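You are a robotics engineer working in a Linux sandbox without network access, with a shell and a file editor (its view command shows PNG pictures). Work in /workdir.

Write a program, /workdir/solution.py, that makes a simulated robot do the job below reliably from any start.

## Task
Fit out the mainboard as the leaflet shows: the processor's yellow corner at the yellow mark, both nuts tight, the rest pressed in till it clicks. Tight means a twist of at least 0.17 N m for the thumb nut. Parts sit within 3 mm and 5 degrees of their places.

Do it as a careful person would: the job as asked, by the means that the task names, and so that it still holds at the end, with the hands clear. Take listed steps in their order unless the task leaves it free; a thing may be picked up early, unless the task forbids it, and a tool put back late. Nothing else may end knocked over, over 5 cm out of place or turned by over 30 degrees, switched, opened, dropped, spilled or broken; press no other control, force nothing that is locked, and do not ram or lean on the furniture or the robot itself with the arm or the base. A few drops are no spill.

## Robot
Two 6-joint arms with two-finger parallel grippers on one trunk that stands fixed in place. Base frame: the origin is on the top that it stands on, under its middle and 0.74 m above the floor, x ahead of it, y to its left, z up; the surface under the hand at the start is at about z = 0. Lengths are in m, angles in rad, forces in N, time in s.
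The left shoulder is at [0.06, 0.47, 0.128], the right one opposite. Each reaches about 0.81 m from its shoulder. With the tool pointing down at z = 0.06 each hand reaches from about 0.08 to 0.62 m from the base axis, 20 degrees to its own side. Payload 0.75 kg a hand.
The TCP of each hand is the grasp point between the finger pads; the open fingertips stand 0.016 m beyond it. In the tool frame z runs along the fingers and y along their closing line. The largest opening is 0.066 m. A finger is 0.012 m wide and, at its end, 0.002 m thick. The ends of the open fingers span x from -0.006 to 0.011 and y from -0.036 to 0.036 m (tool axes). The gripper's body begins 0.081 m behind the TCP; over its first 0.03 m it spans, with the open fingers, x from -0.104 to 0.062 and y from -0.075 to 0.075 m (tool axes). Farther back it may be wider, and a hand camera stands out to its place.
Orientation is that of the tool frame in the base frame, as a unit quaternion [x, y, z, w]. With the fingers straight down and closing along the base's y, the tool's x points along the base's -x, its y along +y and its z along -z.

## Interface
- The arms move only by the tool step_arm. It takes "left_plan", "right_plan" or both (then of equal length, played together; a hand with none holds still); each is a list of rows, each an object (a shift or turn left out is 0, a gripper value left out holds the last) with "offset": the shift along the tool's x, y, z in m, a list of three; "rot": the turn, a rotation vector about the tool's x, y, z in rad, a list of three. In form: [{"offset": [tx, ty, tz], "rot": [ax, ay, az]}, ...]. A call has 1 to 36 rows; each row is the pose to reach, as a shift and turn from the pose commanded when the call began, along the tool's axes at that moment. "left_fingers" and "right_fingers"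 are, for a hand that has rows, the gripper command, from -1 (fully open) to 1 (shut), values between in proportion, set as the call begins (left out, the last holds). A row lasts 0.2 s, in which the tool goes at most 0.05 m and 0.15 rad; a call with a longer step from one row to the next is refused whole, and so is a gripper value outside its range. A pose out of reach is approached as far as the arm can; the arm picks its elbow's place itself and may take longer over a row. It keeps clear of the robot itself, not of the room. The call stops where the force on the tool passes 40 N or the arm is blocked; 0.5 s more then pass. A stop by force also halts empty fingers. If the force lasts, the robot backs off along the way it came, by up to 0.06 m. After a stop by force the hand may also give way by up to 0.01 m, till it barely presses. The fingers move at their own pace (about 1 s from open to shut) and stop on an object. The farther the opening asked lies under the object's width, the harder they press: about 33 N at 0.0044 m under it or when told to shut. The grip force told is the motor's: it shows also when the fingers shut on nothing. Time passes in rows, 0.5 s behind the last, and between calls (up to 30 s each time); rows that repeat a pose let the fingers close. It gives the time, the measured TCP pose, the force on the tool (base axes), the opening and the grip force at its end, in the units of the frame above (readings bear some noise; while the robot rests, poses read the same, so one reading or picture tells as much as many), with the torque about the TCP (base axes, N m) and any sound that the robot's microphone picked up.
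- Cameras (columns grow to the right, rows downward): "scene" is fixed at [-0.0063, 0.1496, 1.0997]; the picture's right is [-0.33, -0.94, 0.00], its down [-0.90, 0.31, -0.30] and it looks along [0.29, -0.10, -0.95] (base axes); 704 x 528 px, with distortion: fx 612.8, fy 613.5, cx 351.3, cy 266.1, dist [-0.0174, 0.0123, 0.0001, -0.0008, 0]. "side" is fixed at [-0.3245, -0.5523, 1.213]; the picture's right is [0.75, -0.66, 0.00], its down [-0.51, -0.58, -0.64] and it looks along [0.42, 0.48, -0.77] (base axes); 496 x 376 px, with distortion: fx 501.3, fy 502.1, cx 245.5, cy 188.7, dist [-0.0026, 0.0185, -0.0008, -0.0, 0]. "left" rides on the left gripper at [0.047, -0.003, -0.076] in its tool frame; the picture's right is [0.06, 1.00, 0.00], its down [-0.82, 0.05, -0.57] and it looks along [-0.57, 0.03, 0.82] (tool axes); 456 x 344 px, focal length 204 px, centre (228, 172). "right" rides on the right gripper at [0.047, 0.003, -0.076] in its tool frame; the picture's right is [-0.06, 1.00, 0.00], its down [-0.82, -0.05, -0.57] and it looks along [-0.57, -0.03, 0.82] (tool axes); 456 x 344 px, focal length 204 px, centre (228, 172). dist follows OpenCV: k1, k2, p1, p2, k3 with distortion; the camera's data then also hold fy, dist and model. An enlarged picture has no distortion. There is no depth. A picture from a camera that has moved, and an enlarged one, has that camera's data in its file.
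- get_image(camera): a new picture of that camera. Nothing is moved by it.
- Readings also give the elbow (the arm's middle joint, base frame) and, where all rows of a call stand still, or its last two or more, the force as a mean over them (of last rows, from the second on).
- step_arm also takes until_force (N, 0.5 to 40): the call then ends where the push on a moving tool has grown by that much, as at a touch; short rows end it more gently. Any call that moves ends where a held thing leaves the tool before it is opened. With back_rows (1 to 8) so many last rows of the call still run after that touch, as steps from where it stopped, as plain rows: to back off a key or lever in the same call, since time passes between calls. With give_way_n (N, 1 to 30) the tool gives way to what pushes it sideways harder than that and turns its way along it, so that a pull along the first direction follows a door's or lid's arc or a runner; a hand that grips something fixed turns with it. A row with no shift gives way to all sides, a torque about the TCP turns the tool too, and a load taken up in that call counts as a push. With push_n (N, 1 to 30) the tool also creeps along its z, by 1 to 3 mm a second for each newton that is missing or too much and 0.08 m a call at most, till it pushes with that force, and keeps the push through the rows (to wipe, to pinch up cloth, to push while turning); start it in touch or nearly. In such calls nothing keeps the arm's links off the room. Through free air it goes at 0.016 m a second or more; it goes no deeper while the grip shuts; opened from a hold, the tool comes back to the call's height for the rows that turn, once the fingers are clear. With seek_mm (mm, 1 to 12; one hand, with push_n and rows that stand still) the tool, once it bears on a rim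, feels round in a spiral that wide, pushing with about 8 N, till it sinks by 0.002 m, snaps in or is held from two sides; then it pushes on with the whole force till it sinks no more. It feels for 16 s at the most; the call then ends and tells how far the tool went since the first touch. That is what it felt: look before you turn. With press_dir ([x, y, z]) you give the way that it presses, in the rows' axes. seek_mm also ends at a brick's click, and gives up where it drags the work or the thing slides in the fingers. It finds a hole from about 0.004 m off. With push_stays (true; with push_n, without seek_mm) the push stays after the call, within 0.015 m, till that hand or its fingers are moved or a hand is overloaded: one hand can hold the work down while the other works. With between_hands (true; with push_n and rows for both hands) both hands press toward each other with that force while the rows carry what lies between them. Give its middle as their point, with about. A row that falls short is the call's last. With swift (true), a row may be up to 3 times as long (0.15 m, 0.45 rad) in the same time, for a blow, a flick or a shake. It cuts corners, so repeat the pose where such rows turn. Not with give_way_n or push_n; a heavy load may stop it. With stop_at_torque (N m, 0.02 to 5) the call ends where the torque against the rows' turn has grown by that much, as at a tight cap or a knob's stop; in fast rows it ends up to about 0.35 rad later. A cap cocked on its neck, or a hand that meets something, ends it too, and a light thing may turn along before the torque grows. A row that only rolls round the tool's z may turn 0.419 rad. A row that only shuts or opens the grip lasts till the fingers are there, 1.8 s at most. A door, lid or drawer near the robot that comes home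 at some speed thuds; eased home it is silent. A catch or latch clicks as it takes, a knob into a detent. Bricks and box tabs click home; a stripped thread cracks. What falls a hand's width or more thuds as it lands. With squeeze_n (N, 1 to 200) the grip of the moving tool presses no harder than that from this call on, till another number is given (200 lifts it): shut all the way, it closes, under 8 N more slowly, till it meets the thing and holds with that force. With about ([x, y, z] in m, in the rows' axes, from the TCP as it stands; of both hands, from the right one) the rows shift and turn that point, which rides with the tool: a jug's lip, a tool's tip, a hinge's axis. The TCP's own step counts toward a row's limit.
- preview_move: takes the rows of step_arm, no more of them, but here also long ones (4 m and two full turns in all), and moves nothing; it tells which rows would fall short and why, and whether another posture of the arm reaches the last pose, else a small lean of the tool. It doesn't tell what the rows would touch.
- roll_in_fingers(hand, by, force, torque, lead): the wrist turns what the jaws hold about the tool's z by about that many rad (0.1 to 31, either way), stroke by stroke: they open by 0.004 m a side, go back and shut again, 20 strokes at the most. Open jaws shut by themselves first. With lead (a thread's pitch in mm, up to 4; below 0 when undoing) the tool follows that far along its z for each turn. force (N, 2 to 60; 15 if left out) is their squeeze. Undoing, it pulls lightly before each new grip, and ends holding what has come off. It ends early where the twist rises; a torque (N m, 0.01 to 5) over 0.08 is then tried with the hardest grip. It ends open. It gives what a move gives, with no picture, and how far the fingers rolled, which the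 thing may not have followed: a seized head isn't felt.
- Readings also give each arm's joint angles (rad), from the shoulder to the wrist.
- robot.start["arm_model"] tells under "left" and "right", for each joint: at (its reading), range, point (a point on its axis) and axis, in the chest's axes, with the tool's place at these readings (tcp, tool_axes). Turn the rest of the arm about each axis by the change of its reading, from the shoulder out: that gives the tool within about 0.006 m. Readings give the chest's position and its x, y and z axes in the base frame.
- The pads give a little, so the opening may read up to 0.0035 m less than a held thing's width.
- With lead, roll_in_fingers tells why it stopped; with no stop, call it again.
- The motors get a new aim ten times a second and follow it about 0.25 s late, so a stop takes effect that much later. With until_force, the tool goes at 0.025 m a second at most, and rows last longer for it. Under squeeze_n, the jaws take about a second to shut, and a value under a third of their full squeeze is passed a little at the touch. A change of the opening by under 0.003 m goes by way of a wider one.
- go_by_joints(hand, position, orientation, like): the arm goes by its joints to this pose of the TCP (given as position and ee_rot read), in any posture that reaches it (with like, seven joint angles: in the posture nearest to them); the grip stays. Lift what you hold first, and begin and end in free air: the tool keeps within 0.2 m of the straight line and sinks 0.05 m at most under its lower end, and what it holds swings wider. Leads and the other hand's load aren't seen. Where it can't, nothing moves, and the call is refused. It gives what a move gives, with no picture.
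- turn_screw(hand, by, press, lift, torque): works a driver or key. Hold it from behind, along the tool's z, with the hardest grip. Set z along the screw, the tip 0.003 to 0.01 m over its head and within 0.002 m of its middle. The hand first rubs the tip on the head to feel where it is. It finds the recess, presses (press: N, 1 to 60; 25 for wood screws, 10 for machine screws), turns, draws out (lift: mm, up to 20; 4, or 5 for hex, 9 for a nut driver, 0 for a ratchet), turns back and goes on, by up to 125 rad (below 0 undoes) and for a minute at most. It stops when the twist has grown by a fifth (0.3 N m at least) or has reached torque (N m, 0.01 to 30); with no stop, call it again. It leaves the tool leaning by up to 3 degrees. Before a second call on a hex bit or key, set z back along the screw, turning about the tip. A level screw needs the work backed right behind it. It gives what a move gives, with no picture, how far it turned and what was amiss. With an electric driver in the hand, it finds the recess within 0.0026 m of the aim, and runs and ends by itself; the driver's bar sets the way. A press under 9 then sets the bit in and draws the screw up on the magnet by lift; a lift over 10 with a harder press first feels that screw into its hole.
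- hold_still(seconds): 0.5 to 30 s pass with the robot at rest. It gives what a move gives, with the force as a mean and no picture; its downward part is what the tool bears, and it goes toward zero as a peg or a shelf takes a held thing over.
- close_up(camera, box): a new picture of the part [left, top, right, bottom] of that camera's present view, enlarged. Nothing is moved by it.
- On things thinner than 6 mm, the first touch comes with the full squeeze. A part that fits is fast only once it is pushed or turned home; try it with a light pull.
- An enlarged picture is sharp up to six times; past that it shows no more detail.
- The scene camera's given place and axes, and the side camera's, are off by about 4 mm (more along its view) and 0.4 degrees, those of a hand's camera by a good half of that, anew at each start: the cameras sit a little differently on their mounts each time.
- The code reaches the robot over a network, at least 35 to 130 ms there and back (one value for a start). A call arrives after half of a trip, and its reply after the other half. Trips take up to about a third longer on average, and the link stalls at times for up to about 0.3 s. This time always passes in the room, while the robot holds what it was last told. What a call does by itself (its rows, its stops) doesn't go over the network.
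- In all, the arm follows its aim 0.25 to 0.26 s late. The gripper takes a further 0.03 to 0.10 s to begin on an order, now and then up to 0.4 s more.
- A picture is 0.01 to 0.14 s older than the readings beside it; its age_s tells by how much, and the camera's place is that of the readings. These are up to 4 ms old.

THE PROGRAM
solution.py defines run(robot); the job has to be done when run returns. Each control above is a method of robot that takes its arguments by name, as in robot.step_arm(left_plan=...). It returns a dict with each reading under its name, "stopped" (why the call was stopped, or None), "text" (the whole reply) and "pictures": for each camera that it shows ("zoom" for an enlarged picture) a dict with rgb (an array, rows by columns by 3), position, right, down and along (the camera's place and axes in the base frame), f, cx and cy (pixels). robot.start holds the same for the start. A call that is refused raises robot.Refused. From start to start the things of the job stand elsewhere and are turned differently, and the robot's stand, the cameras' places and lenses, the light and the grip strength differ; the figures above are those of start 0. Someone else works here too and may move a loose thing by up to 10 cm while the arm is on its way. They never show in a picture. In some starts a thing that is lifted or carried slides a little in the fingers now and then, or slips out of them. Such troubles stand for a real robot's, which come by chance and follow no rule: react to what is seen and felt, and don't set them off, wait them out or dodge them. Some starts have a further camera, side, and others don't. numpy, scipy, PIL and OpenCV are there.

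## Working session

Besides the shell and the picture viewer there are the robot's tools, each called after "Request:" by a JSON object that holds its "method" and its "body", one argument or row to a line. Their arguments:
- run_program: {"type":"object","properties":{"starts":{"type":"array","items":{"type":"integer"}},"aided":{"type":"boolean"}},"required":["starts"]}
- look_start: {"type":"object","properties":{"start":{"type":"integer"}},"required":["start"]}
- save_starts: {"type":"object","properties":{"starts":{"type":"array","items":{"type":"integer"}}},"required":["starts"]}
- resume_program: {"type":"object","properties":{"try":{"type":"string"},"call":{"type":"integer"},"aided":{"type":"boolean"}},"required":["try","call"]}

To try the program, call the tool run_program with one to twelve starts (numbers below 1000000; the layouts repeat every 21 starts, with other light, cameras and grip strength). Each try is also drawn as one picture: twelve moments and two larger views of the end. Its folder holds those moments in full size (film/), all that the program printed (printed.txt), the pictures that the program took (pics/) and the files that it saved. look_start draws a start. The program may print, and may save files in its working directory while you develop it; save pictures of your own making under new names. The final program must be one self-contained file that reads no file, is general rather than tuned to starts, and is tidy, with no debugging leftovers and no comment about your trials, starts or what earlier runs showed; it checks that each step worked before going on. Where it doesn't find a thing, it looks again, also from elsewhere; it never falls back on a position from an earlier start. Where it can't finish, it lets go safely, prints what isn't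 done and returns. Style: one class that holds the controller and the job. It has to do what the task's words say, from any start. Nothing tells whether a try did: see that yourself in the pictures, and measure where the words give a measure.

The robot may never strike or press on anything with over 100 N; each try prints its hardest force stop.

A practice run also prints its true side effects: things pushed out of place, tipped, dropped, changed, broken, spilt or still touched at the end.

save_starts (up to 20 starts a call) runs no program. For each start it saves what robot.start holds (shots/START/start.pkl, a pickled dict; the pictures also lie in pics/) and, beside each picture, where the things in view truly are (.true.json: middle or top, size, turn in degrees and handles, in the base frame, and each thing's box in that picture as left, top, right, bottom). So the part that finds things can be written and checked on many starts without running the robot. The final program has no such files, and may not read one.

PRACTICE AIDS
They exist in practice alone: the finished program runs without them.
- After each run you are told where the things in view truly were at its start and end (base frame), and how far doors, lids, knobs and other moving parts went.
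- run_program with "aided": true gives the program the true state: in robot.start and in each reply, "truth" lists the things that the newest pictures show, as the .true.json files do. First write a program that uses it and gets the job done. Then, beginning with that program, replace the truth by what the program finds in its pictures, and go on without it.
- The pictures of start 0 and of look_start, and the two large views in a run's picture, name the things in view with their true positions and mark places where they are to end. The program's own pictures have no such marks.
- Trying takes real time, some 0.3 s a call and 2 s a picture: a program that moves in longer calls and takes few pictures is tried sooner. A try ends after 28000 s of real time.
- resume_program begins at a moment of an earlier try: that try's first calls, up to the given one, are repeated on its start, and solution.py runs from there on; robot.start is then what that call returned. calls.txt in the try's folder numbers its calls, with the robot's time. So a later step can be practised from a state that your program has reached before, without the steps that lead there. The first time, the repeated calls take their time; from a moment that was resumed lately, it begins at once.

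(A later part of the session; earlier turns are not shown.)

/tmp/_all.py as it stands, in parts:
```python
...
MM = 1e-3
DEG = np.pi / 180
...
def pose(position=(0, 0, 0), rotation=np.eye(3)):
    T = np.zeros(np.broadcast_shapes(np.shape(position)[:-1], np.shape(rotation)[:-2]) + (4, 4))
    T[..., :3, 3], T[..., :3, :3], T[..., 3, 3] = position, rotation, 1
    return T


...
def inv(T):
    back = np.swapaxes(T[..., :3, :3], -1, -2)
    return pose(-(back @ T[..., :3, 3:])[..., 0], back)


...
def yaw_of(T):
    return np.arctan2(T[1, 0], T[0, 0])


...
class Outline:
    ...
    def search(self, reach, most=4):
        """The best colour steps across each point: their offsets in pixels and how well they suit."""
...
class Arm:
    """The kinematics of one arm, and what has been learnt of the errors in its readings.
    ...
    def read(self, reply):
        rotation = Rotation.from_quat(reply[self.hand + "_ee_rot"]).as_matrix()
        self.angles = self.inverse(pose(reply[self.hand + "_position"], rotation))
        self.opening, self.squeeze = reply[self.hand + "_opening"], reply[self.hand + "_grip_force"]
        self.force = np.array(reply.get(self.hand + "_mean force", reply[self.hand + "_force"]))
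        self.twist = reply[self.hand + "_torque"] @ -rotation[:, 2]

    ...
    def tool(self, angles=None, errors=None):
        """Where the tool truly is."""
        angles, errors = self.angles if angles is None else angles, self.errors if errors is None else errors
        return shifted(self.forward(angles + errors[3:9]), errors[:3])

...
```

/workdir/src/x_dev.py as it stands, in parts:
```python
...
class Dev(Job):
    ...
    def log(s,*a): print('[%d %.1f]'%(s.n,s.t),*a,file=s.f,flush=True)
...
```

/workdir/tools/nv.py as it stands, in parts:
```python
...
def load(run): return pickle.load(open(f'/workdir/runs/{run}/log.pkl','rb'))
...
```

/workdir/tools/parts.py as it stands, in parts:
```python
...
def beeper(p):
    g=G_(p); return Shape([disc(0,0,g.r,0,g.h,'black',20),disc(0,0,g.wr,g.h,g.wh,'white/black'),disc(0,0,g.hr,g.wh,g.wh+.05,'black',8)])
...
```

```bash
cd /workdir; cat tools/lg.sh; for i in 4 7 1 12; do echo "--- $i"; grep -E "=====|TROU|DONE|RETRY|SEATED|BOARD MOVED|Error|snap" runs/035_start$i/log.txt | cut -c1-170 | head -60; done
```

```text
# lg.sh run pattern [cut] : compact log
grep -E "$2" /workdir/runs/$1/log.txt | grep -v "None | stops so far" | sed 's/^\[\([0-9]*\) [0-9.]*\]/\1/; s/ count [0-9]* sd.*//; s/\([0-9]\.[0-9]\)[0-9]*/\1/g; s/  */ /g; s/\[ /[/g; s/ \]/]/g; s/reply step_arm//; s/the commanded pose is now the measured one//g; s/stops so far.*//' | sed "s,stopped in row,stop,; s,(left hand),,"| cut -c1-${3:-120}
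--- 4
[40 91.0] ===== processor
[69 127.4] RETRY [(28, 4, -89.0)]
[92 150.2] RETRY [(28, 4, -88.0)]
[118 176.1] RETRY [(27, 3, -88.0)]
[137 194.5] RETRY [(27, 2, -89.0)]
[155 212.3] RETRY [(28, 4, -89.0)]
[181 238.5] RETRY [(28, 5, -89.0)]
[202 259.3] RETRY [(27, 2, -89.0)]
[203 260.8] TROUBLE it does not go in
--- 7
[40 85.2] ===== processor
[74 126.9] SEATED processor 0.63 [ 0.45  0.06 -0.24  0.94  1.01  0.13] [(26, 0, -90.0)]
[74 126.9] DONE processor
[74 126.9] ===== cooler
[111 169.1] SEATED cooler 0.67 [-1.04 -1.18  0.81  0.28 -0.06  0.02] [(50, 0, 90.0)]
[111 169.1] DONE cooler
[111 169.1] ===== first nut
[399 567.9] DONE first nut
[399 567.9] ===== second nut
[410 583.2] TROUBLE the board is not where it was seen
--- 1
[40 84.9] ===== processor
[70 121.4] RETRY [(28, 4, -90.0)]
[97 147.4] RETRY [(26, 0, -90.0)]
[126 175.2] SEATED processor 0.62 [ 0.29  0.23 -0.05  1.01  1.19  0.26] [(26, 0, -90.0)]
[126 175.2] DONE processor
[126 175.2] ===== cooler
[165 217.9] SEATED cooler 0.68 [ 1.05  1.06  1.36 -0.16  0.09 -0.04] [(50, 0, -90.0)]
[165 217.9] DONE cooler
[165 217.9] ===== first nut
[363 489.9] DONE first nut
[363 489.9] ===== second nut
[394 526.3] RETRY [(59, 1, 110.0)]
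[419 550.3] RETRY [(59, 1, 110.0)]
[578 769.9] DONE second nut
[578 769.9] ===== beeper
[597 795.1]   reply step_arm None | heard: snap
[608 805.0] SEATED beeper 0.78 [ 0.24  0.35 -1.73 -1.01  0.55 -0.02] [(29, 0, -117.0)]
[608 805.0] DONE beeper
[608 805.0] ===== fan
[652 857.1]   reply hold_still None | heard: snap
[662 865.2] SEATED fan 0.63 [ 0.08 -1.15 -0.43  0.14  0.14  0.17] [(73, 0, -90.0)]
[662 865.2] DONE fan
[662 865.2] ===== first memory module
[705 914.3] SEATED first memory module 0.66 [-0.4   0.87  3.92  2.14 -0.11 -0.  ] [(43, 3, -90.0)]
[726 941.7]   reply hold_still None | heard: snap
[734 947.7] SEATED first memory module 0.57 [ 0.22  0.43 -0.43  0.18 -0.42  0.12] [(39, 0, -90.0)]
[734 947.7] DONE first memory module
[734 947.7] ===== second memory module
[779 999.9] SEATED second memory module 0.68 [-1.    0.72  3.86  0.98  0.43 -0.07] [(43, 1, -90.0)]
[797 1023.8]   reply hold_still None | heard: snap
[805 1029.5] SEATED second memory module 0.63 [ 0.19  0.37 -0.53 -0.01 -0.94  0.05] [(39, 1, -90.0)]
[805 1029.5] DONE second memory module
[805 1029.5] ===== sound card
[857 1111.8] SEATED sound card 0.43 [-0.4   0.59  3.84  0.97 -0.12  0.06] [(53, 2, -90.0)]
[874 1135.0]   reply step_arm None | heard: snap
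[883 1142.0] SEATED sound card 0.67 [ 0.64 -0.31  0.73  0.75 -0.27 -0.02] [(49, 1, -90.0)]
[883 1142.0] DONE sound card
[883 1142.0] ===== network card
[886 1154.2] TROUBLE it is not where it was seen
[888 1157.5] ===== heat sink
[927 1207.9] RETRY [(31, 1, -90.0)]
[960 1245.3] RETRY [(34, 4, -90.0)]
[975 1259.3]   reply step_arm None | heard: snap
[983 1266.8] SEATED heat sink 0.53 [-0.03  0.7   0.45  2.39  0.23 -0.08] [(29, 0, -90.0)]
[983 1266.8] DONE heat sink
[983 1266.8] ===== boot stick
[984 1269.3] TROUBLE the arm was stopped on its way
--- 12
[40 86.7] ===== processor
[73 129.1] SEATED processor 0.66 [ 0.29 -0.06  0.23 -0.11 -0.73  0.42] [(26, 0, 2.0)]
[73 129.1] DONE processor
[73 129.1] ===== cooler
[115 180.9] SEATED cooler 0.48 [-1.13  1.25  0.12 -0.49  0.07  0.1 ] [(50, 0, -178.0)]
[115 180.9] DONE cooler
[115 180.9] ===== first nut
[225 355.0] DONE first nut
[225 355.0] ===== second nut
[348 541.7] DONE second nut
[348 541.7] ===== beeper
[371 573.2]   reply step_arm None | heard: snap
[382 584.0] SEATED beeper 0.76 [ 0.54 -0.03 -2.12 -0.11  1.08  0.02] [(29, 0, -59.0)]
[382 584.0] DONE beeper
[382 584.0] ===== fan
[406 617.9]   reply step_arm None | heard: snap
[417 627.9] SEATED fan 0.55 [ 0.26  0.89 -0.53 -0.25  0.09  0.19] [(73, 0, -178.0)]
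[417 627.9] DONE fan
[417 627.9] ===== first memory module
[459 680.9] SEATED first memory module 0.62 [ 0.55 -0.05  2.4   0.71  0.45 -0.07] [(42, 1, 2.0)]
[475 704.1]   reply step_arm None | heard: snap
[484 711.9] SEATED first memory module 0.64 [ 0.12 -0.01 -0.45  0.25 -0.06  0.11] [(39, 0, 2.0)]
[484 711.9] DONE first memory module
[484 711.9] ===== second memory module
[523 765.0] SEATED second memory module 0.68 [ 0.1  -0.02  2.92  0.6   0.1  -0.19] [(42, 1, 2.0)]
[540 789.7]   reply step_arm None | heard: snap
[549 797.2] SEATED second memory module 0.66 [ 0.29  0.07 -0.56  0.36 -0.14  0.06] [(39, 0, 2.0)]
[549 797.2] DONE second memory module
[549 797.2] ===== sound card
[584 841.1] RETRY [(53, 0, 2.0)]
[618 876.8] SEATED sound card 0.64 [ 0.08 -0.27  2.95  0.35  0.24 -0.35] [(52, 0, 2.0)]
[633 898.8]   reply hold_still None | heard: snap
[641 905.1] SEATED sound card 0.53 [-0.04  0.26 -0.22  2.18  0.24 -0.06] [(49, 2, 2.0)]
[641 905.1] DONE sound card
[641 905.1] ===== network card
[711 1028.6] SEATED network card 0.60 [ 0.52 -0.21  2.56  0.18 -0.15 -0.13] [(54, 0, 2.0)]
[726 1051.0]   reply step_arm None | heard: snap
[735 1058.6] SEATED network card 0.49 [ 0.27  0.13 -0.    1.91  0.   -0.08] [(49, 2, 2.0)]
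[735 1058.6] DONE network card
[735 1058.6] ===== heat sink
[777 1119.0] RETRY [(38, 1, -177.0)]
[810 1154.1] RETRY [(32, 0, -179.0)]
[830 1176.1]   reply step_arm None | heard: snap
[841 1188.6] SEATED heat sink 0.53 [-0.02 -0.17  0.4  -0.   -0.1  -0.12] [(29, 0, -178.0)]
[841 1188.6] DONE heat sink
[841 1188.6] ===== boot stick
[874 1231.0]   reply step_arm None | heard: snap
[885 1242.0] SEATED boot stick 0.82 [-0.18  0.12 -0.91  0.4  -1.72  0.39] [(45, 0, 2.0)]
[885 1242.0] DONE boot stick
```

```bash
cd /workdir; sed -n '/===== processor/,$p' runs/035_start4/log.txt | grep -vE "^\S+ \S+ fit|firm" | sed 's/^\[\([0-9]*\) [0-9.]*\]/\1/; s/  */ /g' | cut -c1-150 | head -70
```

```text
40 ===== processor
40 SAVED processor
45 at grasp [-0.43 -0.76 0.26 0.3 0.19 0.12] [0.8 0.3 1.8]
46 gripped 0.0298 32.9 width 0.03
50 grasp change [ 1.28 0.02 -1.24 -0.61 2.1 -0.16]
56 grasp change [ 0.21 -0.18 -0.01 -0.03 0.25 -0.65]
59 touch [ 1.42 0.16 3.59 0.16 -0.21 -0.27] [-0.5 0.8 7.6]
62 touch [ 0.62 0.33 3.49 -0. -0.2 -0.02] [-1.2 -0.1 8.1]
66 lower [ 1. 0.34 2.99 0.08 -0.12 0.05] [-1.4 2.6 16.3] [(27, 4, -89.0)]
69 RETRY [(28, 4, -89.0)]
73 grasp change [ 0.09 -0.11 -0.64 -0.64 -0.08 0.6 ]
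79 grasp change [ 0.13 0.07 -0.1 -0.2 -0.09 0.22]
85 touch [ 0.86 0.2 3.19 0.12 -0.21 0.25] [-1.8 1.8 11.6]
89 lower [ 1.3 0.2 2.89 0.12 -0.38 0.09] [-2.8 4.2 17.5] [(27, 4, -88.0)]
92 RETRY [(28, 4, -88.0)]
96 grasp change [ 0.03 -0.15 -0.32 -0.18 -0.11 0.13]
102 grasp change [ 0.03 0.07 0.07 -0.02 -0.11 0.25]
108 touch [ 1.94 0.17 3.34 0.17 -0.25 0.13] [ 0.2 1.2 12.5]
111 touch [-0.4 0.33 3.15 0.19 -0.09 -0.12] [ 0.1 1.2 10.7]
115 lower [ 0.07 0.22 2.85 0.11 -0.01 -0.2 ] [-4. 5. 15.2] [(27, 4, -88.0)]
118 RETRY [(27, 3, -88.0)]
122 grasp change [ 0.14 0.08 -0.15 -0.11 0.12 -0.73]
127 grasp change [ 0.02 0.06 -0.03 -0.25 -0.02 0.04]
130 touch [ 0.27 0.58 3.42 0.35 -0.12 0.12] [-1.4 1.4 8.9]
134 lower [-0.63 0.55 3.02 0.2 -0.11 -0.05] [-2.8 1.9 18.6] [(27, 2, -89.0)]
137 RETRY [(27, 2, -89.0)]
141 grasp change [-0.25 -0.33 0.55 0.21 0.12 -0.18]
146 grasp change [ 0.08 0.53 0.05 -0.22 0.31 -0.53]
148 touch [ 0.56 0.55 3.59 0.09 -0.39 -0.21] [-1.9 0. 8.3]
152 lower [ 1.71 0.76 2.88 0.23 -0.56 0.12] [-3.1 4.6 15.5] [(28, 4, -89.0)]
155 RETRY [(28, 4, -89.0)]
159 grasp change [ 0.1 -0.09 -0.5 -0.31 -0. 0.15]
165 grasp change [ 0.06 -0.02 -0.13 -0.19 -0.08 0.21]
171 touch [ 1.6 0.66 4.24 0.27 -0.47 -0.14] [-1.4 2.5 7.6]
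174 touch [ 0.86 0.21 3.94 0.04 -0.37 -0.14] [-1.9 1.3 9.9]
178 lower [ 3.39 0.64 3.74 0.27 -0.46 0.27] [-6.1 6.6 17.7] [(28, 5, -89.0)]
181 RETRY [(28, 5, -89.0)]
185 grasp change [ 0.04 -0.08 -0.25 -0.06 -0.1 0.16]
191 grasp change [ 0.03 0.11 0.04 -0.11 -0.18 0.05]
195 touch [ 0.3 0.58 3.99 0.13 -0.39 0.27] [-0.4 0.1 9. ]
199 lower [-0.84 0.61 2.89 0.3 -0.24 0.26] [-4.2 3.9 18.6] [(26, 2, -89.0)]
202 RETRY [(27, 2, -89.0)]
203 TROUBLE it does not go in
```

```bash
cd /workdir; sed -n '/===== first nut/,$p' runs/035_start7/log.txt | grep -vE "^\S+ \S+ fit|firm" | sed 's/^\[\([0-9]*\) [0-9.]*\]/\1/; s/  */ /g; s/stops so far.*//' | cut -c1-130 | head -90
```

```text
111 ===== first nut
111 SAVED first_nut
117 at grasp [-0.13 0.76 0.2 0.13 0.11 0.11] [ 0.5 0.5 -2.7]
118 gripped 0.0221 21.0 width 0.024
122 grasp change [-0.22 -0.7 -0.45 -0.17 0.05 0.11]
128 grasp change [-0.03 -0.02 0.08 -0.04 0.04 0.13]
134 touch [-0.96 -0.17 18.22 -0.19 0.4 0.06] [ 1. -0.5 1.2]
137 touch [-0.02 -0.41 15.63 -0.05 -0.07 0.18] [-1. 0.1 1.7]
143 lower [-0.23 -0.41 4.13 -0.12 0.34 -0.11] [-2.2 0.9 16.3] [(47, 0, 112.0)]
153 spun [ 2.63 0.5 20.06] [-2.3 0.3 7.1]
158 spun [ 2.26 0.07 19.37] [-0.2 -0.6 6.1]
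164 spun [ 1.57 -0.48 18.86] [-1.1 1.8 5.5]
170 spun [ 2.4 0.42 18.16] [-1. 0.3 7.2]
175 spun [ 2.24 -1.67 17.65] [ 0. -1.1 7.4]
182 spun [ 1.17 0.45 17.05] [-1. 2.2 12.8]
187 spun [ 3.35 0.62 16.56] [ 0. -1.2 6.3]
192 spun [ 1.37 -1.04 16.15] [1.4 0.6 8.7]
204 stroke True None 0.10 [(42, 0, 180.0)]
211 stroke True None 0.10 [(42, 0, 158.0)]
218 stroke True None 0.10 [(42, 0, 143.0)]
224 stroke True None 0.14 [(42, 0, 120.0)]
230 stroke True None 0.18 [(42, 0, 101.0)]
238 spun [-3.26 -3.29 15.97] [-0.7 -1.2 9.8]
245 spun [-1.3 -3.35 16.16] [-0.7 -1.3 10.1]
255 stroke True None 0.13 [(42, 0, 99.0)]
263 stroke True None 0.10 [(42, 0, 98.0)]
269 stroke True None 0.07 [(42, 0, 97.0)]
276 stroke True None 0.05 [(42, 0, 96.0)]
282 stroke True None 0.04 [(42, 0, 95.0)]
290 spun [-0.87 -4.47 15.95] [-0.3 -0.8 7. ]
296 spun [-1.25 -3.93 15.88] [-2.6 0.6 9.9]
301 spun [-1.52 -2.52 16.08] [-1.2 -0.6 9.3]
312 stroke True None 0.07 [(42, 0, 94.0)]
318 stroke True None 0.05 [(42, 0, 94.0)]
326 stroke True None 0.03 [(42, 0, 93.0)]
333 stroke True None 0.04 [(42, 0, 93.0)]
339 stroke True None 0.01 [(42, 0, 93.0)]
346 reply step_arm stopped in row 10 (left hand): the arm was blocked (hand on something outside); the commanded pose is now the m
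346 spun [-11.52 -7.22 16.08] [-1.7 0.4 4.7]
353 spun [ 5.96 1.11 15.95] [ 2.6 -2.1 4.9]
360 spun [ -6.07 -11.4 16.09] [-4. -2. 6.8]
370 stroke True None 0.20 [(42, 0, 76.0)]
375 reply step_arm stopped in row 3 (left hand): the torque grew by the amount asked; the commanded pose is now the measured one |
377 stroke True stopped in row 3 (left hand): the torque grew by t -0.01 [(42, 0, 74.0)]
384 stroke True None 0.25 [(42, 0, 74.0)]
390 stroke True None 0.30 [(42, 0, 74.0)]
396 stroke True None 0.27 [(42, 0, 74.0)]
399 DONE first nut
399 ===== second nut
399 SAVED second_nut
405 at grasp [ 0.4 0.69 0.25 0.05 -0.02 0.2 ] [0.5 0.5 1.1]
406 gripped 0.0223 21.3 width 0.024
410 grasp change [-0.04 -0.24 -0.01 -0.08 0.04 0. ]
410 TROUBLE the board is not where it was seen
```

```bash
cd /workdir; cat > /tmp/tr.py <<'E'
import pickle,sys,numpy as np
run=sys.argv[1]; L=pickle.load(open(f'/workdir/runs/{run}/log.pkl','rb'))
lo,hi=(int(sys.argv[3]),int(sys.argv[4])) if len(sys.argv)>3 else (0,9999)
for name in L['truth']:
    if sys.argv[2] in name:
        last={}
        out=[]
        for n,t in L['truth'][name]:
            if not lo<=n<=hi: continue
            key=(tuple(np.round(np.array(t['centre'])*1e3,1)),t['yaw'],t['tilt'])
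            if key not in last: out.append('%d:%s'%(n,' '.join('%g'%v for v in (*key[0],key[1],key[2]))))
            last[key]=1
        print(name,' | '.join(out)[:1800])
E
python3 /tmp/tr.py 035_start7 "test rig"; python3 /tmp/tr.py 035_start4 processor 50 210|head -1; python3 /tmp/tr.py 035_start4 "test rig"; python3 /tmp/tr.py 035_start1 "sound" 870 999;  python3 /tmp/tr.py 035_start12 "sound" 630 999; python3 /tmp/tr.py 035_start12 "test rig";python3 /tmp/tr.py 035_start1 "test rig"
```

```text
mainboard test rig 1:330 170 26 -90 0 | 346:325 179 26 -99 0
processor 50:290 204 59 -89 0 | 51:289 211 30 -89 2 | 52:288 210 30 -89 2 | 53:289 209 30 -89 2 | 54:290 209 31 -89 2 | 57:291 208 32 -89 2 | 58:290 207 32 -90 2 | 59:290 206 28 -90 3 | 60:290 205 30 -90 3 | 61:291 207 32 -90 3 | 62:291 206 28 -90 4 | 63:291 206 27 -89 4 | 67:290 207 28 -89 4 | 70:289 208 41 -89 4 | 71:289 208 57 -90 4 | 74:292 207 33 -89 4 | 75:290 208 32 -89 4 | 76:291 206 31 -89 4 | 77:290 208 31 -89 4 | 80:291 207 33 -89 4 | 81:292 205 33 -88 4 | 82:292 206 33 -88 4 | 83:290 208 31 -88 4 | 84:291 207 31 -88 4 | 85:291 206 28 -88 4 | 86:291 206 27 -88 4 | 87:291 205 27 -88 4 | 90:291 205 28 -88 4 | 93:290 206 41 -89 4 | 94:290 207 56 -88 4 | 97:290 206 33 -88 4 | 98:290 206 31 -88 4 | 99:290 207 31 -89 4 | 100:291 206 32 -88 4 | 103:290 208 32 -88 4 | 104:290 207 32 -88 4 | 107:291 206 30 -88 4 | 108:291 204 28 -88 4 | 109:291 204 31 -88 4 | 113:291 207 27 -88 4 | 116:290 207 27 -88 3 | 119:290 208 41 -89 3 | 120:290 207 56 -88 3 | 123:291 205 32 -89 4 | 124:291 206 32 -89 4 | 125:290 206 31 -89 4 | 128:290 206 32 -89 4 | 129:291 207 31 -89 4 | 130:291 207 27 -89 4 | 131:291 207 27 -89 3 | 134:291 207 27 -89 2 | 135:290 208 27 -89 2 | 138:289 209 40 -89 2 | 139:290 207 56 -89 1 | 142:291 206 34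 -89 2 | 143:291 207 32 -89 1 | 144:291 207 32 -89 2 | 147:290 206 32 -90 2 | 149:291 206 28 -89 4 | 150:291 205 28 -89 4 | 156:290 205 41 -89 5 | 157:291 208 56 -89 4 | 160:291 205 33 -90 4 | 161:291 208 31 -89 4 | 167:289 206 31 -89 4 | 168:289 206 32 -89 4 | 170:291 205 31 -89 4 | 171:291 204 28 -89 4 | 172:290 204 31 -89 4 | 175:291 204 28 -89 5 | 176:291 203 28 -89 5 | 182:291 204 42 -89 5 | 183:291 206 57 -89 4 | 186:292 205 32 -89 4 | 193:290 207 32 -89 4 | 194:292 208 31 -89 4 | 195:291 207 28 -89 4 | 197:291 207 26 -89 2 | 203:290 208 39 -89 2
mainboard test rig 1:269 185 26 -89 0
sound card 870:255 206 53 -90 2 | 871:255 207 53 -90 2 | 872:254 207 53 -90 2 | 874:253 207 49 -90 2 | 877:253 206 49 -90 2 | 878:253 206 49 -90 1 | 899:254 206 49 -90 1 | 905:253 206 49 -90 3 | 906:252 206 49 -90 4 | 909:252 206 49 -90 5 | 911:254 207 49 -90 1 | 913:255 207 49 -90 2 | 915:256 207 50 -90 4 | 916:258 207 50 -90 9 | 917:258 208 50 -90 9 | 919:260 208 50 -90 14 | 920:260 209 51 -89 13 | 921:260 209 51 -89 14 | 922:261 209 50 -89 16 | 923:261 209 51 -89 15 | 924:261 210 52 -89 15 | 925:261 209 51 -89 16 | 926:261 209 52 -89 15 | 928:263 214 57 -87 21 | 929:262 214 58 -88 21 | 932:262 214 57 -88 20 | 938:262 213 57 -88 19 | 941:262 213 56 -88 19 | 945:262 213 56 -88 18 | 946:261 213 56 -89 18 | 947:261 213 56 -88 18 | 948:261 209 54 -90 16 | 968:261 209 54 -90 15 | 971:260 209 54 -90 14 | 975:261 209 54 -90 14 | 977:259 209 55 -90 13 | 978:257 209 55 -90 8 | 979:257 210 56 -90 9 | 984:278 207 42 -90 59
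sound card 630:313 65 52 2 3 | 632:313 65 51 2 4 | 633:313 65 49 2 3 | 636:313 66 49 2 2 | 686:313 66 49 2 1 | 699:313 66 49 2 0 | 700:313 67 49 2 0 | 751:313 67 49 2 1 | 755:313 67 49 2 2 | 762:313 68 49 2 3 | 764:313 68 49 2 2 | 767:312 68 50 2 3 | 769:312 67 50 2 1 | 770:312 68 50 2 2 | 773:312 67 50 2 2 | 774:311 68 50 2 4 | 775:311 68 50 2 3 | 778:308 68 54 2 8 | 779:302 65 61 0 18 | 782:309 67 54 2 5 | 783:310 68 54 2 4 | 784:311 70 53 2 7 | 785:311 70 53 2 6 | 788:311 69 53 2 6 | 792:310 70 53 2 8 | 793:311 71 52 2 8 | 794:311 71 52 2 10 | 796:311 71 52 2 9 | 798:311 70 53 2 8 | 800:310 71 53 2 9 | 805:310 70 54 2 8 | 807:310 71 54 2 9 | 830:310 70 54 2 7 | 835:309 73 54 2 14 | 836:307 73 55 3 14 | 837:307 73 56 3 15 | 857:309 73 54 2 13
mainboard test rig 1:347 144 26 2 0
mainboard test rig 1:330 170 26 -90 0
```

```bash
cd /workdir; for r in 1 12; do echo "--- $r"; grep -E "stroke|spun|=====.*nut" runs/035_start$r/log.txt | sed 's/^\[\([0-9]*\) [0-9.]*\]//; s/  */ /g; s/stopped in row \([0-9]\).*grew by t/STOP\1/; s/stroke True//; s/spun \[ *\(.*\)\] \[.*/s(\1)/; s/None//' | grep -v reply | tr '\n' ';' | cut -c1-2600; echo; done
```

```text
--- 1
 ===== first nut; s(2.02 1.11 20.13); s(-1.18 -1.8 19.55); s(0.45 0.02 19.15); s(-0.17 -1.55 18.83); s(1.35 -0.53 18.18); s(2.31 1.13 17.65); s(2.58 -1.46 17.16); s(1.17 -0.55 16.6 );   0.11 [(42, 0, -160.0)];   0.07 [(42, 0, 178.0)];   0.11 [(42, 0, 152.0)];   0.04 [(42, 0, 130.0)];   0.08 [(42, 0, 106.0)]; s(-1.37 -1.9 16.18); s(-0.97 -3.59 16.08);   0.06 [(42, 0, -39.0)];   0.25 [(42, 0, -52.0)];  STOP3 -0.33 [(42, 0, -65.0)];  STOP3 -0.18 [(42, 0, -65.0)]; stroke False  0.04 [(42, 0, -65.0)]; stroke False  0.07 [(42, 0, -65.0)]; stroke False  0.05 [(42, 0, -65.0)];  STOP3 -0.07 [(42, 0, -65.0)]; ===== second nut;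 s(1.42 -0.49 20.17); s(2.4 3.05 19.75); s(1.69 3.25 19.06); s(1.81 5.9 18.63); s(1.02 0.68 18.1 ); s(1. 1.09 17.31); s(0.77 5.66 16.87); s(1.01 1.61 16.61);   0.13 [(42, 0, -39.0)];   0.03 [(42, 0, -61.0)];   0.08 [(42, 0, -82.0)];   0.07 [(42, 0, -104.0)];   0.07 [(42, 0, -126.0)]; s(0.39 0.56 16.03); s(-1.23 12.34 16.22);   0.47 [(42, 0, 61.0)];  STOP3 0.02 [(42, 0, 60.0)];   0.35 [(42, 0, 60.0)];  STOP3 0.03 [(42, 0, 60.0)];

--- 12
 ===== first nut; s(1.06 -0.06 20.47); s(3.01 -0.35 19.9 ); s(1.2 -1.08 19.18); s(1.49 -0.81 18.43); s(1.25 -0.41 17.76); s(0.96 -0.54 16.99); s(2.23 0.72 16.43); s(2.23 0.87 16.39);   0.33 [(42, 0, 22.0)];   0.34 [(42, 0, 22.0)];  STOP3 0.01 [(42, 0, 21.0)];  STOP3 -0.04 [(42, 0, 21.0)]; ===== second nut; s(1.88 0.7 20.47); s(2.11 0.2 19.87); s(0.21 0.13 19.24); s(-0.26 -1.3 18.77); s(-1.48 -1.72 17.87); s(0.66 -0.16 17.74); s(-0.96 -1.8 16.97); s(0.28 -0.6 16.57);   0.44 [(42, 0, 170.0)];   0.29 [(42, 0, 148.0)];   0.16 [(42, 0, 126.0)];   0.09 [(42, 0, 104.0)];  STOP3 0.10 [(42, 0, 83.0)];   0.25 [(42, 0, 61.0)];
```

```bash
cd /workdir; sed -n '/===== heat sink/,$p' runs/035_start1/log.txt | grep -vE "^\S+ \S+ fit|firm" | sed 's/^\[\([0-9]*\) [0-9.]*\]/\1/; s/  */ /g; s/stops so far.*//' | cut -c1-140 | head -50; grep -E "fit [0-9]+ held heat" runs/035_start1/log.txt runs/035_start12/log.txt | cut -c1-80; cat tools/nv.py
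```

```text
888 ===== heat sink
888 SAVED heat_sink
893 at grasp [-0.02 0.84 0.17 0.05 0.04 -0.1 ] [ 1.1 -0.6 1.2]
894 gripped 0.027 31.4 width 0.027899999999999998
898 grasp change [ 0.25 -0.37 -1. 0.02 0.07 -0.28]
904 grasp change [ 0.03 0.02 -0.02 -0.05 -0. -0.07]
910 touch [ 5.19 -1.59 4.55 0.26 -1.01 -0.17] [ 1.2 -13.8 15.2]
913 touch [ 2.5 -3.42 1.88 0.14 -0.32 -0.4 ] [ -1.3 -14.2 12.2]
916 touch [-1.63 -1.39 2.91 -0.19 -0.02 -0.53] [ -3.2 -11.3 7.6]
919 touch [-3.5 1.34 2.7 -0.31 0.31 -0.19] [-5.4 -5.7 7. ]
922 touch [-4.12 2.2 1.75 0.04 0.21 -0.06] [-1.6 -5. 7.3]
925 touch [-4.5 3.37 1.92 -0.1 0.78 0.25] [-4.6 2. 6.3]
927 RETRY [(31, 1, -90.0)]
931 grasp change [ 0.01 0.02 -0.07 -0.11 -0.01 0.05]
937 grasp change [ 0.02 0.07 -0.02 0.02 -0.01 -0.08]
943 reply step_arm stopped in row 5 (left hand): the force on the tool passed its limit at 41 N (the readings are from after the stop); the 
943 touch [-6.79 6.42 6.64 0.25 0.36 1.05] [ 0.7 -1.9 6.6]
946 reply step_arm stopped in row 5 (left hand): the force on the tool passed its limit at 40 N (the readings are from after the stop); the 
946 touch [-6.66 5.68 5.96 0.13 0.38 1.75] [ 1.5 -3.1 6.4]
949 touch [ 14.25 -16.76 0.44 -0.57 -0.92 -1.17] [-3.5 15.7 10.4]
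952 touch [ 14.27 -11.44 1.44 -0.63 -1.67 -1.85] [-0.4 -0.1 0.4]
955 touch [ 5.5 -0.65 2.37 0.1 -1.69 -1.15] [-0.3 -1. 1.9]
958 touch [ 0.38 3.78 4.95 0.1 -1.38 -0.72] [-0.9 -1.4 8.8]
960 RETRY [(34, 4, -90.0)]
964 grasp change [-0.49 -0.2 -0.54 0.14 -0.03 -0.24]
970 grasp change [-0.16 0.02 0.3 -0.02 -0.03 0.02]
975 reply step_arm None | heard: snap
975 touch [-0.61 -1.07 1.93 -0.19 0.07 -0.01] [-1.2 3.8 10.6]
983 SEATED heat sink 0.53 [-0.03 0.7 0.45 2.39 0.23 -0.08] [(29, 0, -90.0)]
983 DONE heat sink
983 ===== boot stick
983 SAVED boot_stick
984 reply step_arm stopped in row 10 (right hand): the arm was blocked (hand on the other arm); the commanded pose is now the measured one |
984 TROUBLE the arm was stopped on its way
runs/035_start1/log.txt:[898 1177.9] fit 111 held heat sink score 0.72 count 402
runs/035_start1/log.txt:[904 1183.0] fit 113 held heat sink score 0.57 count 430
runs/035_start1/log.txt:[931 1210.5] fit 115 held heat sink score 0.70 count 365
runs/035_start1/log.txt:[937 1215.7] fit 117 held heat sink score 0.52 count 365
runs/035_start1/log.txt:[964 1248.3] fit 119 held heat sink score 0.69 count 397
runs/035_start1/log.txt:[970 1253.4] fit 121 held heat sink score 0.44 count 421
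runs/035_start12/log.txt:[748 1085.8] fit 111 held heat sink score 0.59 count 39
runs/035_start12/log.txt:[754 1091.2] fit 113 held heat sink score 0.54 count 38
runs/035_start12/log.txt:[781 1121.9] fit 115 held heat sink score 0.52 count 37
runs/035_start12/log.txt:[787 1127.5] fit 117 held heat sink score 0.52 count 38
runs/035_start12/log.txt:[814 1157.0] fit 119 held heat sink score 0.55 count 39
runs/035_start12/log.txt:[820 1162.6] fit 121 held heat sink score 0.55 count 40
"""nv.py run note[:view] ... : overlays of fits -> /tmp/a.png   (env C=cols W=width RAW=1)"""
exec(open('/workdir/tools/lib.py').read())
import os
LEAF=POLE=None
def load(run): return pickle.load(open(f'/workdir/runs/{run}/log.pkl','rb'))
def mkview(v):
    w=View.__new__(View); w.rgb=v[0].astype(np.float32); w.size=np.array(w.rgb.shape[1::-1]); w.f,w.centre,w.pose=v[1:4]; return w
def shape_of(what):
    for p in kit():
        if what.endswith(p.name): return p.shape
    return {'board':BOARD,'holder':HOLDER}.get(what.split()[-1])
def others_of(n): return [(globals()[k[0]] if isinstance(k[0],str) else Shape(k[0]),T) for k,T in n['others'] if not isinstance(k[0],str) or globals().get(k[0]) is not None]
if __name__=='__main__':
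    ims=[];lab=[]; N=None
    for a in sys.argv[1:]:
        if '_start' in a: N=load(a)['notes']; continue
        i,_,j=a.partition(':'); n=N[int(i)]; v=mkview(n['views'][int(j or -1)])
        ims.append(draw(v,[] if os.environ.get('RAW') else [(shape_of(n['what']),n['pose'])],others_of(n))); lab.append('%s %s %.2f'%(i,n['what'],n['score']))
    save(ims,int(os.environ.get('C',3)),w=int(os.environ.get('W',456)),labels=lab)
```

```bash
cd /workdir; sed -n '/===== heat sink/,/===== boot/p' runs/035_start12/log.txt | grep -vE "^\S+ \S+ fit|firm" | sed 's/^\[\([0-9]*\) [0-9.]*\]/\1/; s/  */ /g; s/stops so far.*//' | cut -c1-140 | head -40; cat > /tmp/v.py <<'E'
exec(open('/workdir/tools/lib.py').read())
import sys; sys.path.insert(0,'/workdir/tools')
L=pickle.load(open('/workdir/runs/035_start12/log.pkl','rb'))
for i in (111,113,115,117):
    n=L['notes'][i]; B=[T for k,T in n['others'] if k[0]=='BOARD'][0]; T=inv(B)@n['tool']; print(i,T[:3,3]*1e3,'x',T[:3,0],'y',T[:3,1],'z',T[:3,2])
E
python3 /tmp/v.py; python3 tools/nv.py 035_start12 112:0 114:0 113 035_start4 10 12 14
```

```text
735 ===== heat sink
735 SAVED heat_sink
742 at grasp [ 1.13 -0.14 1.88 0.21 -0.55 0.35] [-1.4 -0.9 0.3]
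743 gripped 0.0269 24.7 width 0.027899999999999998
748 grasp change [-0.28 1.25 -0.57 0.04 0.12 0.12]
754 grasp change [ 0.04 -0.02 0.01 0.05 0. -0.03]
760 touch [-4.53 0.4 5.01 0.51 0.57 0.19] [12. -2.1 11.4]
763 touch [-3.65 -1.46 5.87 0.42 0.63 0.85] [ 9.4 2.1 10.8]
766 touch [-3.43 -1.79 6.16 0.34 0.55 0.68] [9. 3.2 9.7]
769 touch [-2.86 -0.77 6.69 0.42 0.46 0.84] [13.7 -2.3 11. ]
772 touch [-2.78 -0.32 7.21 0.67 0.85 0.86] [17.7 -3.7 11.5]
775 touch [-1.18 -2.12 8.85 0.5 0.85 0.86] [11.8 5.6 10.5]
777 RETRY [(38, 1, -177.0)]
779 reply step_arm None | heard: pop
781 grasp change [-0.31 0.04 -0.46 -0.21 -0.01 -0.02]
787 grasp change [-0.1 0.06 0.22 -0.19 0.02 0. ]
793 touch [ 1.41 0.65 1.88 0.06 0.03 -0.27] [1.2 0.8 8.4]
796 touch [ 2.06 0.28 1.76 -0.19 -0.37 -0.21] [2.3 0.1 9.8]
799 touch [ 2.35 1.59 1.83 0.14 -0.37 -0.28] [ 3. -2.6 9.1]
802 touch [ 2.87 2.08 1.83 0.14 -0.37 -0.44] [ 0.9 -1.3 7.1]
805 touch [ 1.87 2.87 2.07 0.39 -0.12 -0.68] [ 0.7 -1. 2.4]
808 touch [-1.72 0.37 4.11 0.24 0.22 -0.45] [ 0.1 -1. 2.5]
810 RETRY [(32, 0, -179.0)]
814 grasp change [ 0.22 0.02 0.45 -0.1 -0.01 0.05]
820 grasp change [ 0.06 0.02 -0.06 -0.03 -0.01 -0.02]
826 touch [-0.6 0.17 2.99 0.3 0.17 0.11] [ 1.4 -0.8 3.2]
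829 bear 5.0 [ 0.58 0.06 0.83 -0.02 0.01 -0.06] [-3.3 5.3 2.2] [(30, 0, -178.0)]
830 reply step_arm None | heard: snap
832 bear 11.0 [-0.28 -0.1 -0.06 0.06 0.09 0.12] [ 3.2 -4.4 11.2] [(29, 0, -178.0)]
841 SEATED heat sink 0.53 [-0.02 -0.17 0.4 -0. -0.1 -0.12] [(29, 0, -178.0)]
841 DONE heat sink
841 ===== boot stick
111 [ 40.46 -72.69  76.97] x [-0.01  1.    0.01] y [1.   0.01 0.03] z [ 0.03  0.01 -1.  ]
113 [ 42.61 -67.54  49.09] x [-0.01  1.   -0.  ] y [1.   0.01 0.01] z [ 0.01 -0.   -1.  ]
115 [ 20.93 -78.14  71.41] x [0.02 1.   0.01] y [ 1.   -0.02 -0.01] z [-0.01  0.01 -1.  ]
117 [ 33.38 -72.75  48.58] x [0.01 1.   0.  ] y [ 1.   -0.01  0.  ] z [ 0.  0. -1.]
```

View /tmp/a.png

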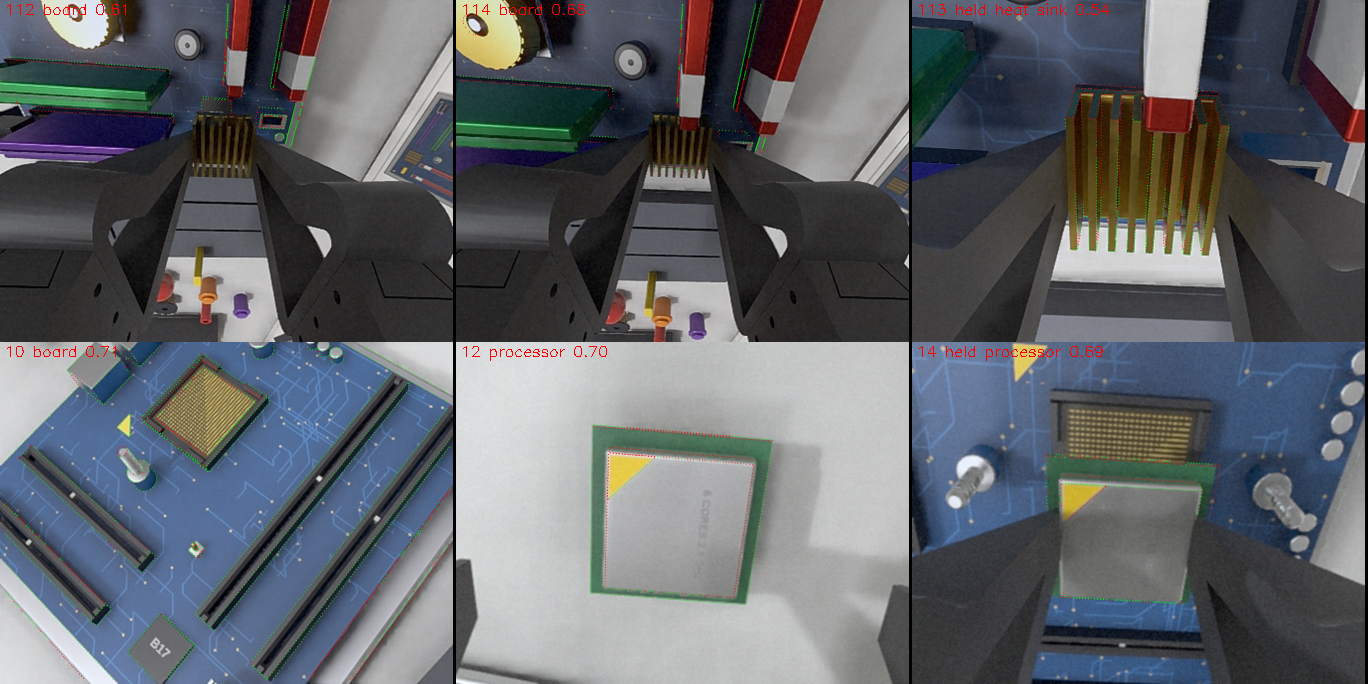

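```bash
cd /workdir
cat > /tmp/v.py <<'E'
exec(open('/workdir/tools/lib.py').read())
import re
run,lo,hi,sy=sys.argv[1],int(sys.argv[2]),int(sys.argv[3]),float(sys.argv[4])
L=pickle.load(open(f'/workdir/runs/{run}/log.pkl','rb')); S=pickle.load(open(f'/workdir/runs/{run}/beeper.pkl' if 'start7' not in run else f'/workdir/runs/{run}/second_nut.pkl','rb'))
st=pickle.load(open(f'/workdir/shots/{run.split("start")[1]}/start.pkl','rb')); a=Arm('left',st); a.errors=S['arms']['left']['errors']; B=S['things']['board0'][0]@pose((-.022,sy*MM,.034))
np.set_printoptions(precision=1,suppress=True)
for n,c,k,aim,q,F,text in L['calls']:
    if lo<=n<=hi and c=='step_arm':
        T=inv(B)@a.tool(q); tq=np.array(eval(re.search(r'left_torque: (.*)',text).group(1))); op=float(re.search(r'left_opening: (.*)',text).group(1))
        print(n,'%s'%('G' if k.get('left_fingers')==1 else 'O' if 'left_fingers' in k else 'R' if 'stop_at_torque' in k else '-'),(T[:3,3]+T[:3,2]*.016)*1e3,'yaw %.1f'%(yaw_of(T)/DEG),'lag6 %.0f'%((aim-q)[5]*1e3),'F',F@B[:3,:3],'tq %.2f %.2f %.2f'%tuple(tq@B[:3,:3]),'%.1f'%(op*1e3))
E
python3 /tmp/v.py 035_start12 305 348 65 | head -40; python3 /tmp/v.py 035_start7 220 283 -21 | grep -E " R | G "|head -20;  python3 /tmp/v.py 035_start7 220 283 65 | head -2
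```

```text
305 - [  0.2 -85.   21.7] yaw 101.7 lag6 14 F [ 0.5  0.6 -1.6] tq 0.09 -0.02 0.05 30.4
306 - [  0.6 -87.8  13.7] yaw 101.4 lag6 14 F [ 1.1 -0.2  2.7] tq 0.07 0.01 0.03 30.4
307 - [ -0.1 -86.8  12.1] yaw 101.4 lag6 12 F [-0.7  0.4  2.3] tq -0.07 -0.09 0.06 30.5
308 G [  0.  -86.8  12. ] yaw 101.4 lag6 12 F [-0.1 -0.8  3.9] tq 0.05 -0.02 0.03 22.9
309 R [ -0.2 -86.8  12. ] yaw 79.6 lag6 30 F [-1.6  1.   4.7] tq 0.30 -0.09 0.44 23.0
312 O [  2.3 -87.3  12.8] yaw 78.9 lag6 16 F [-0.8  0.1  2.3] tq -0.05 -0.03 0.12 29.6
313 - [  1.  -86.7  11.7] yaw 100.5 lag6 -2 F [-1.7  0.5  1.9] tq -0.00 -0.03 -0.06 30.0
314 G [  0.  -86.7  11.6] yaw 100.9 lag6 5 F [-0.7  1.   2.4] tq -0.07 -0.03 -0.11 21.3
315 R [ -0.2 -86.7  11.6] yaw 78.9 lag6 21 F [-0.2 -1.8  5.6] tq 0.25 -0.05 0.29 21.3
318 O [  2.2 -87.9  11.7] yaw 78.6 lag6 14 F [ 1.6 -3.3  3.5] tq 0.10 0.16 0.11 30.0
319 - [  1.6 -86.7  11.5] yaw 100.6 lag6 -2 F [ 0.2 -1.3  2.9] tq 0.11 -0.01 -0.17 30.4
320 - [  0.7 -86.6  12.2] yaw 101.2 lag6 -1 F [ 4.  -3.7 -1.3] tq -0.00 -0.06 -0.06 30.4
321 G [ -0.2 -86.4  12.4] yaw 101.2 lag6 -1 F [ 4.6 -5.2  0.1] tq 0.06 0.15 -0.02 22.8
322 R [ -0.3 -86.4  12.4] yaw 79.3 lag6 20 F [ 1.8 -1.1  0.7] tq -0.10 0.01 0.16 22.8
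325 O [ -0.1 -87.3  13.2] yaw 78.6 lag6 5 F [ 1.3 -2.1 -2.3] tq -0.08 -0.03 -0.05 29.4
326 - [ -0.3 -86.6  13.3] yaw 101.0 lag6 -1 F [ 3.2 -2.7 -0.5] tq 0.03 -0.05 -0.04 29.8
327 - [ -0.  -87.   12.2] yaw 101.7 lag6 7 F [ 0.2 -2.1  2.5] tq 0.08 0.06 -0.07 29.8
328 G [  0.2 -86.8  11.7] yaw 101.8 lag6 9 F [-0.5  1.   3.3] tq -0.16 0.02 -0.03 21.3
329 R [ -0.1 -86.8  11.7] yaw 79.3 lag6 18 F [-0.9  1.3  3.6] tq -0.06 -0.17 0.08 21.3
332 O [  2.1 -87.5  11.9] yaw 79.4 lag6 13 F [ 0.7 -0.8  2.6] tq 0.04 0.06 0.09 29.6
333 - [  1.1 -86.6  10.9] yaw 100.3 lag6 -8 F [-0.3  0.5  1.3] tq 0.15 0.09 -0.21 30.7
334 - [  0.2 -87.   10.8] yaw 101.2 lag6 1 F [ 3.4 -4.9 -0.7] tq 0.03 0.06 -0.13 30.4
335 G [ -0.  -86.5  10.8] yaw 101.2 lag6 2 F [ 3.2 -3.7 -0.1] tq -0.08 0.00 0.00 22.9
336 R [ -0.2 -86.6  10.9] yaw 80.1 lag6 34 F [ 0.2  0.8 -0.9] tq 0.04 -0.03 0.10 23.0
339 O [  0.5 -87.2  11.2] yaw 80.1 lag6 1 F [ 0.9 -0.2 -1. ] tq -0.11 -0.06 0.01 29.5
340 - [  0.6 -87.4  11. ] yaw 100.8 lag6 -8 F [ 2.1 -3.   1. ] tq 0.05 -0.04 -0.06 29.9
341 - [ -0.1 -87.1  11. ] yaw 101.1 lag6 -2 F [ 2.4 -2.4 -2.8] tq -0.09 -0.08 -0.07 30.2
342 G [ -0.1 -86.7  11.1] yaw 101.1 lag6 -3 F [ 3.6 -5.9 -0.5] tq 0.07 0.07 -0.04 21.5
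343 R [ -0.  -86.9  11.3] yaw 79.4 lag6 14 F [ 2.6 -5.  -0.5] tq 0.04 -0.13 0.24 21.5
346 O [  2.1 -87.5  11.7] yaw 78.9 lag6 4 F [ 4.1 -6.5 -3.4] tq -0.02 -0.07 0.07 29.8
347 - [  0.6 -86.4  22.6] yaw 78.9 lag6 5 F [-0.7  0.4 -3.1] tq -0.02 -0.10 0.06 30.4
348 - [ -1.  -85.5  56.5] yaw 78.7 lag6 -1 F [-0.6  0.2 -3.3] tq -0.04 -0.09 0.02 30.4
221 G [ 0.1 85.4 11.5] yaw -78.8 lag6 -4 F [-0.4  0.1 -0.3] tq 0.04 0.06 0.03 23.0
222 R [-0.3 85.3 11.4] yaw -100.8 lag6 12 F [-2.6 -2.2  0.6] tq 0.09 -0.11 0.14 23.0
227 G [-0.1 85.4 11.4] yaw -79.1 lag6 -3 F [ 1.7  3.1 -0.1] tq -0.12 0.16 -0.01 21.5
228 R [-0.3 85.  11.6] yaw -101.2 lag6 11 F [-1.3 -0.4 -0.6] tq 0.13 -0.07 0.18 21.5
252 G [ 0.1 85.9 11.9] yaw -78.5 lag6 -1 F [-0.3 -1.5  1.2] tq 0.16 -0.02 0.11 23.0
253 R [-0.2 85.6 11.6] yaw -100.8 lag6 12 F [-0.4 -2.1  2.9] tq 0.00 0.01 0.13 21.6
260 G [-0.1 86.7 11. ] yaw -78.3 lag6 -4 F [-1.  -0.5 -0.8] tq 0.01 0.09 -0.02 23.0
261 R [-0.1 85.8 11.3] yaw -100.8 lag6 6 F [0.6 0.9 0.3] tq -0.10 0.03 0.10 21.6
266 G [ 0.2 85.8 11.9] yaw -78.8 lag6 -2 F [-1.3 -1.2 -0.7] tq 0.05 -0.12 -0.06 23.0
267 R [-0.1 86.8 11.9] yaw -101.4 lag6 2 F [1.5 2.4 0.5] tq -0.10 0.09 0.07 21.7
273 G [-0.2 86.6 11.5] yaw -78.2 lag6 3 F [1.7 2.2 0.8] tq -0.06 0.00 -0.08 22.9
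274 R [-0.4 84.9 11.5] yaw -100.7 lag6 4 F [ 0.7 -1.6  0. ] tq 0.05 0.01 0.05 21.7
279 G [ 0.2 86.  11.4] yaw -78.4 lag6 -3 F [1.  1.2 0.8] tq -0.07 0.16 -0.09 22.9
280 R [ 0.1 85.9 11.4] yaw -100.7 lag6 9 F [-1.6 -1.3  1.1] tq 0.06 0.03 0.04 22.0
220 - [ 0.5 -0.6 11.4] yaw -79.2 lag6 -11 F [ 0.2  1.  -0.5] tq 0.04 -0.06 -0.09 30.5
221 G [ 0.1 -0.6 11.5] yaw -78.8 lag6 -4 F [-0.4  0.1 -0.3] tq 0.04 0.06 0.03 23.0
```

```bash
cd /workdir
cat > /tmp/v.py <<'E'
import pickle,numpy as np
np.set_printoptions(precision=0,suppress=True)
for run in('035_start12','035_start1','035_start4'):
    L=pickle.load(open(f'/workdir/runs/{run}/log.pkl','rb'))
    D=np.array([(q-aim)*1e3 for n,c,k,aim,q,F,t in L['calls'] if c=='step_arm' and abs(F).max()<4 and n<740])
    print(run,len(D)); print(np.percentile(D,[1,10,50,90,99],axis=0))
E
python3 /tmp/v.py; cat tools/lib.py; ls runs/005_start2 runs/007_start12 shots/0 shots/0/pics
```

```text
035_start12 331
[[ -8. -10. -24. -23.  -9. -19.]
 [ -5.  -4. -10. -12.  -6.  -7.]
 [  0.   9.   2.  -2.  -0.   1.]
 [  7.  24.  17.   4.   6.  14.]
 [ 28.  32.  23.   7.  12.  21.]]
035_start1 352
[[-22. -13. -13. -17. -12. -39.]
 [ -6.  -7.  -6.  -5.  -8. -16.]
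 [ -1.  10.   7.  -0.  -3.  -2.]
 [  4.  29.  21.   9.   2.   9.]
 [  7.  38.  29.  12.  10.  18.]]
035_start4 83
[[-18.   8.  -1.  -7.  -7. -12.]
 [-13.  10.   3.  -3.  -3.  -9.]
 [  1.  19.  10.   1.   1.   3.]
 [  6.  32.  17.   5.   4.   8.]
 [  9.  35.  23.   6.   7.  13.]]
import glob, pickle, sys, time
open('/tmp/_all.py','w').write(''.join(open(f).read() for f in sorted(glob.glob('/workdir/src/[a-w]_*.py')))); exec(compile(open('/tmp/_all.py').read(),'/tmp/_all.py','exec'))
np.set_printoptions(precision=2,suppress=True,linewidth=200)
def draw(view,items,others=(),k=2,gamma=0.7):
    im=cv2.resize((255*(np.clip(view.rgb,0,255)/255.)**gamma).astype(np.uint8),None,fx=k,fy=k,interpolation=cv2.INTER_CUBIC)
    for n,(shape,T) in enumerate(items):
        o=Outline(view,shape,T,list(others)+[x for j,x in enumerate(items) if j!=n],3.0)
        if not len(o.points): continue
        off,mer=o.search(3,2); good=(mer*(abs(off)<1.0)).max(1)>0.25
        for p,g in zip(o.pixels,good):
            cv2.circle(im,tuple(np.round((p*k-0.5)*4).astype(int)),2,(0,255,0) if g else (255,0,0),-1,cv2.LINE_8,2)
    return im
def save(ims,cols,out='/tmp/a.png',w=None,labels=None):
    w=w or ims[0].shape[1]; h=w*3//4; o=[]
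    for i,im in enumerate(ims):
        s=min(w/im.shape[1],h/im.shape[0]); im=cv2.resize(im,None,fx=s,fy=s,interpolation=cv2.INTER_AREA) if abs(s-1)>.02 else im
        c=np.zeros((h,w,3),np.uint8); c[:im.shape[0],:im.shape[1]]=im[:h,:w,::-1]
        cv2.putText(c,str(labels[i] if labels else i),(4,14),0,.5,(0,0,255),1); o.append(c)
    while len(o)%cols: o.append(o[0]*0)
    cv2.imwrite(out,np.vstack([np.hstack(o[i:i+cols]) for i in range(0,len(o),cols)]))
runs/005_start2:
calls.txt
film
film.png
pics
printed.txt
shots.pkl
solution.py

runs/007_start12:
calls.txt
film
film.png
pics
printed.txt
shots.pkl
solution.py

shots/0:
pics
start.pkl

shots/0/pics:
000_left.json
000_left.png
000_left.true.json
000_right.json
000_right.png
000_right.true.json
000_scene.json
000_scene.png
000_scene.true.json
000_side.json
000_side.png
000_side.true.json
```

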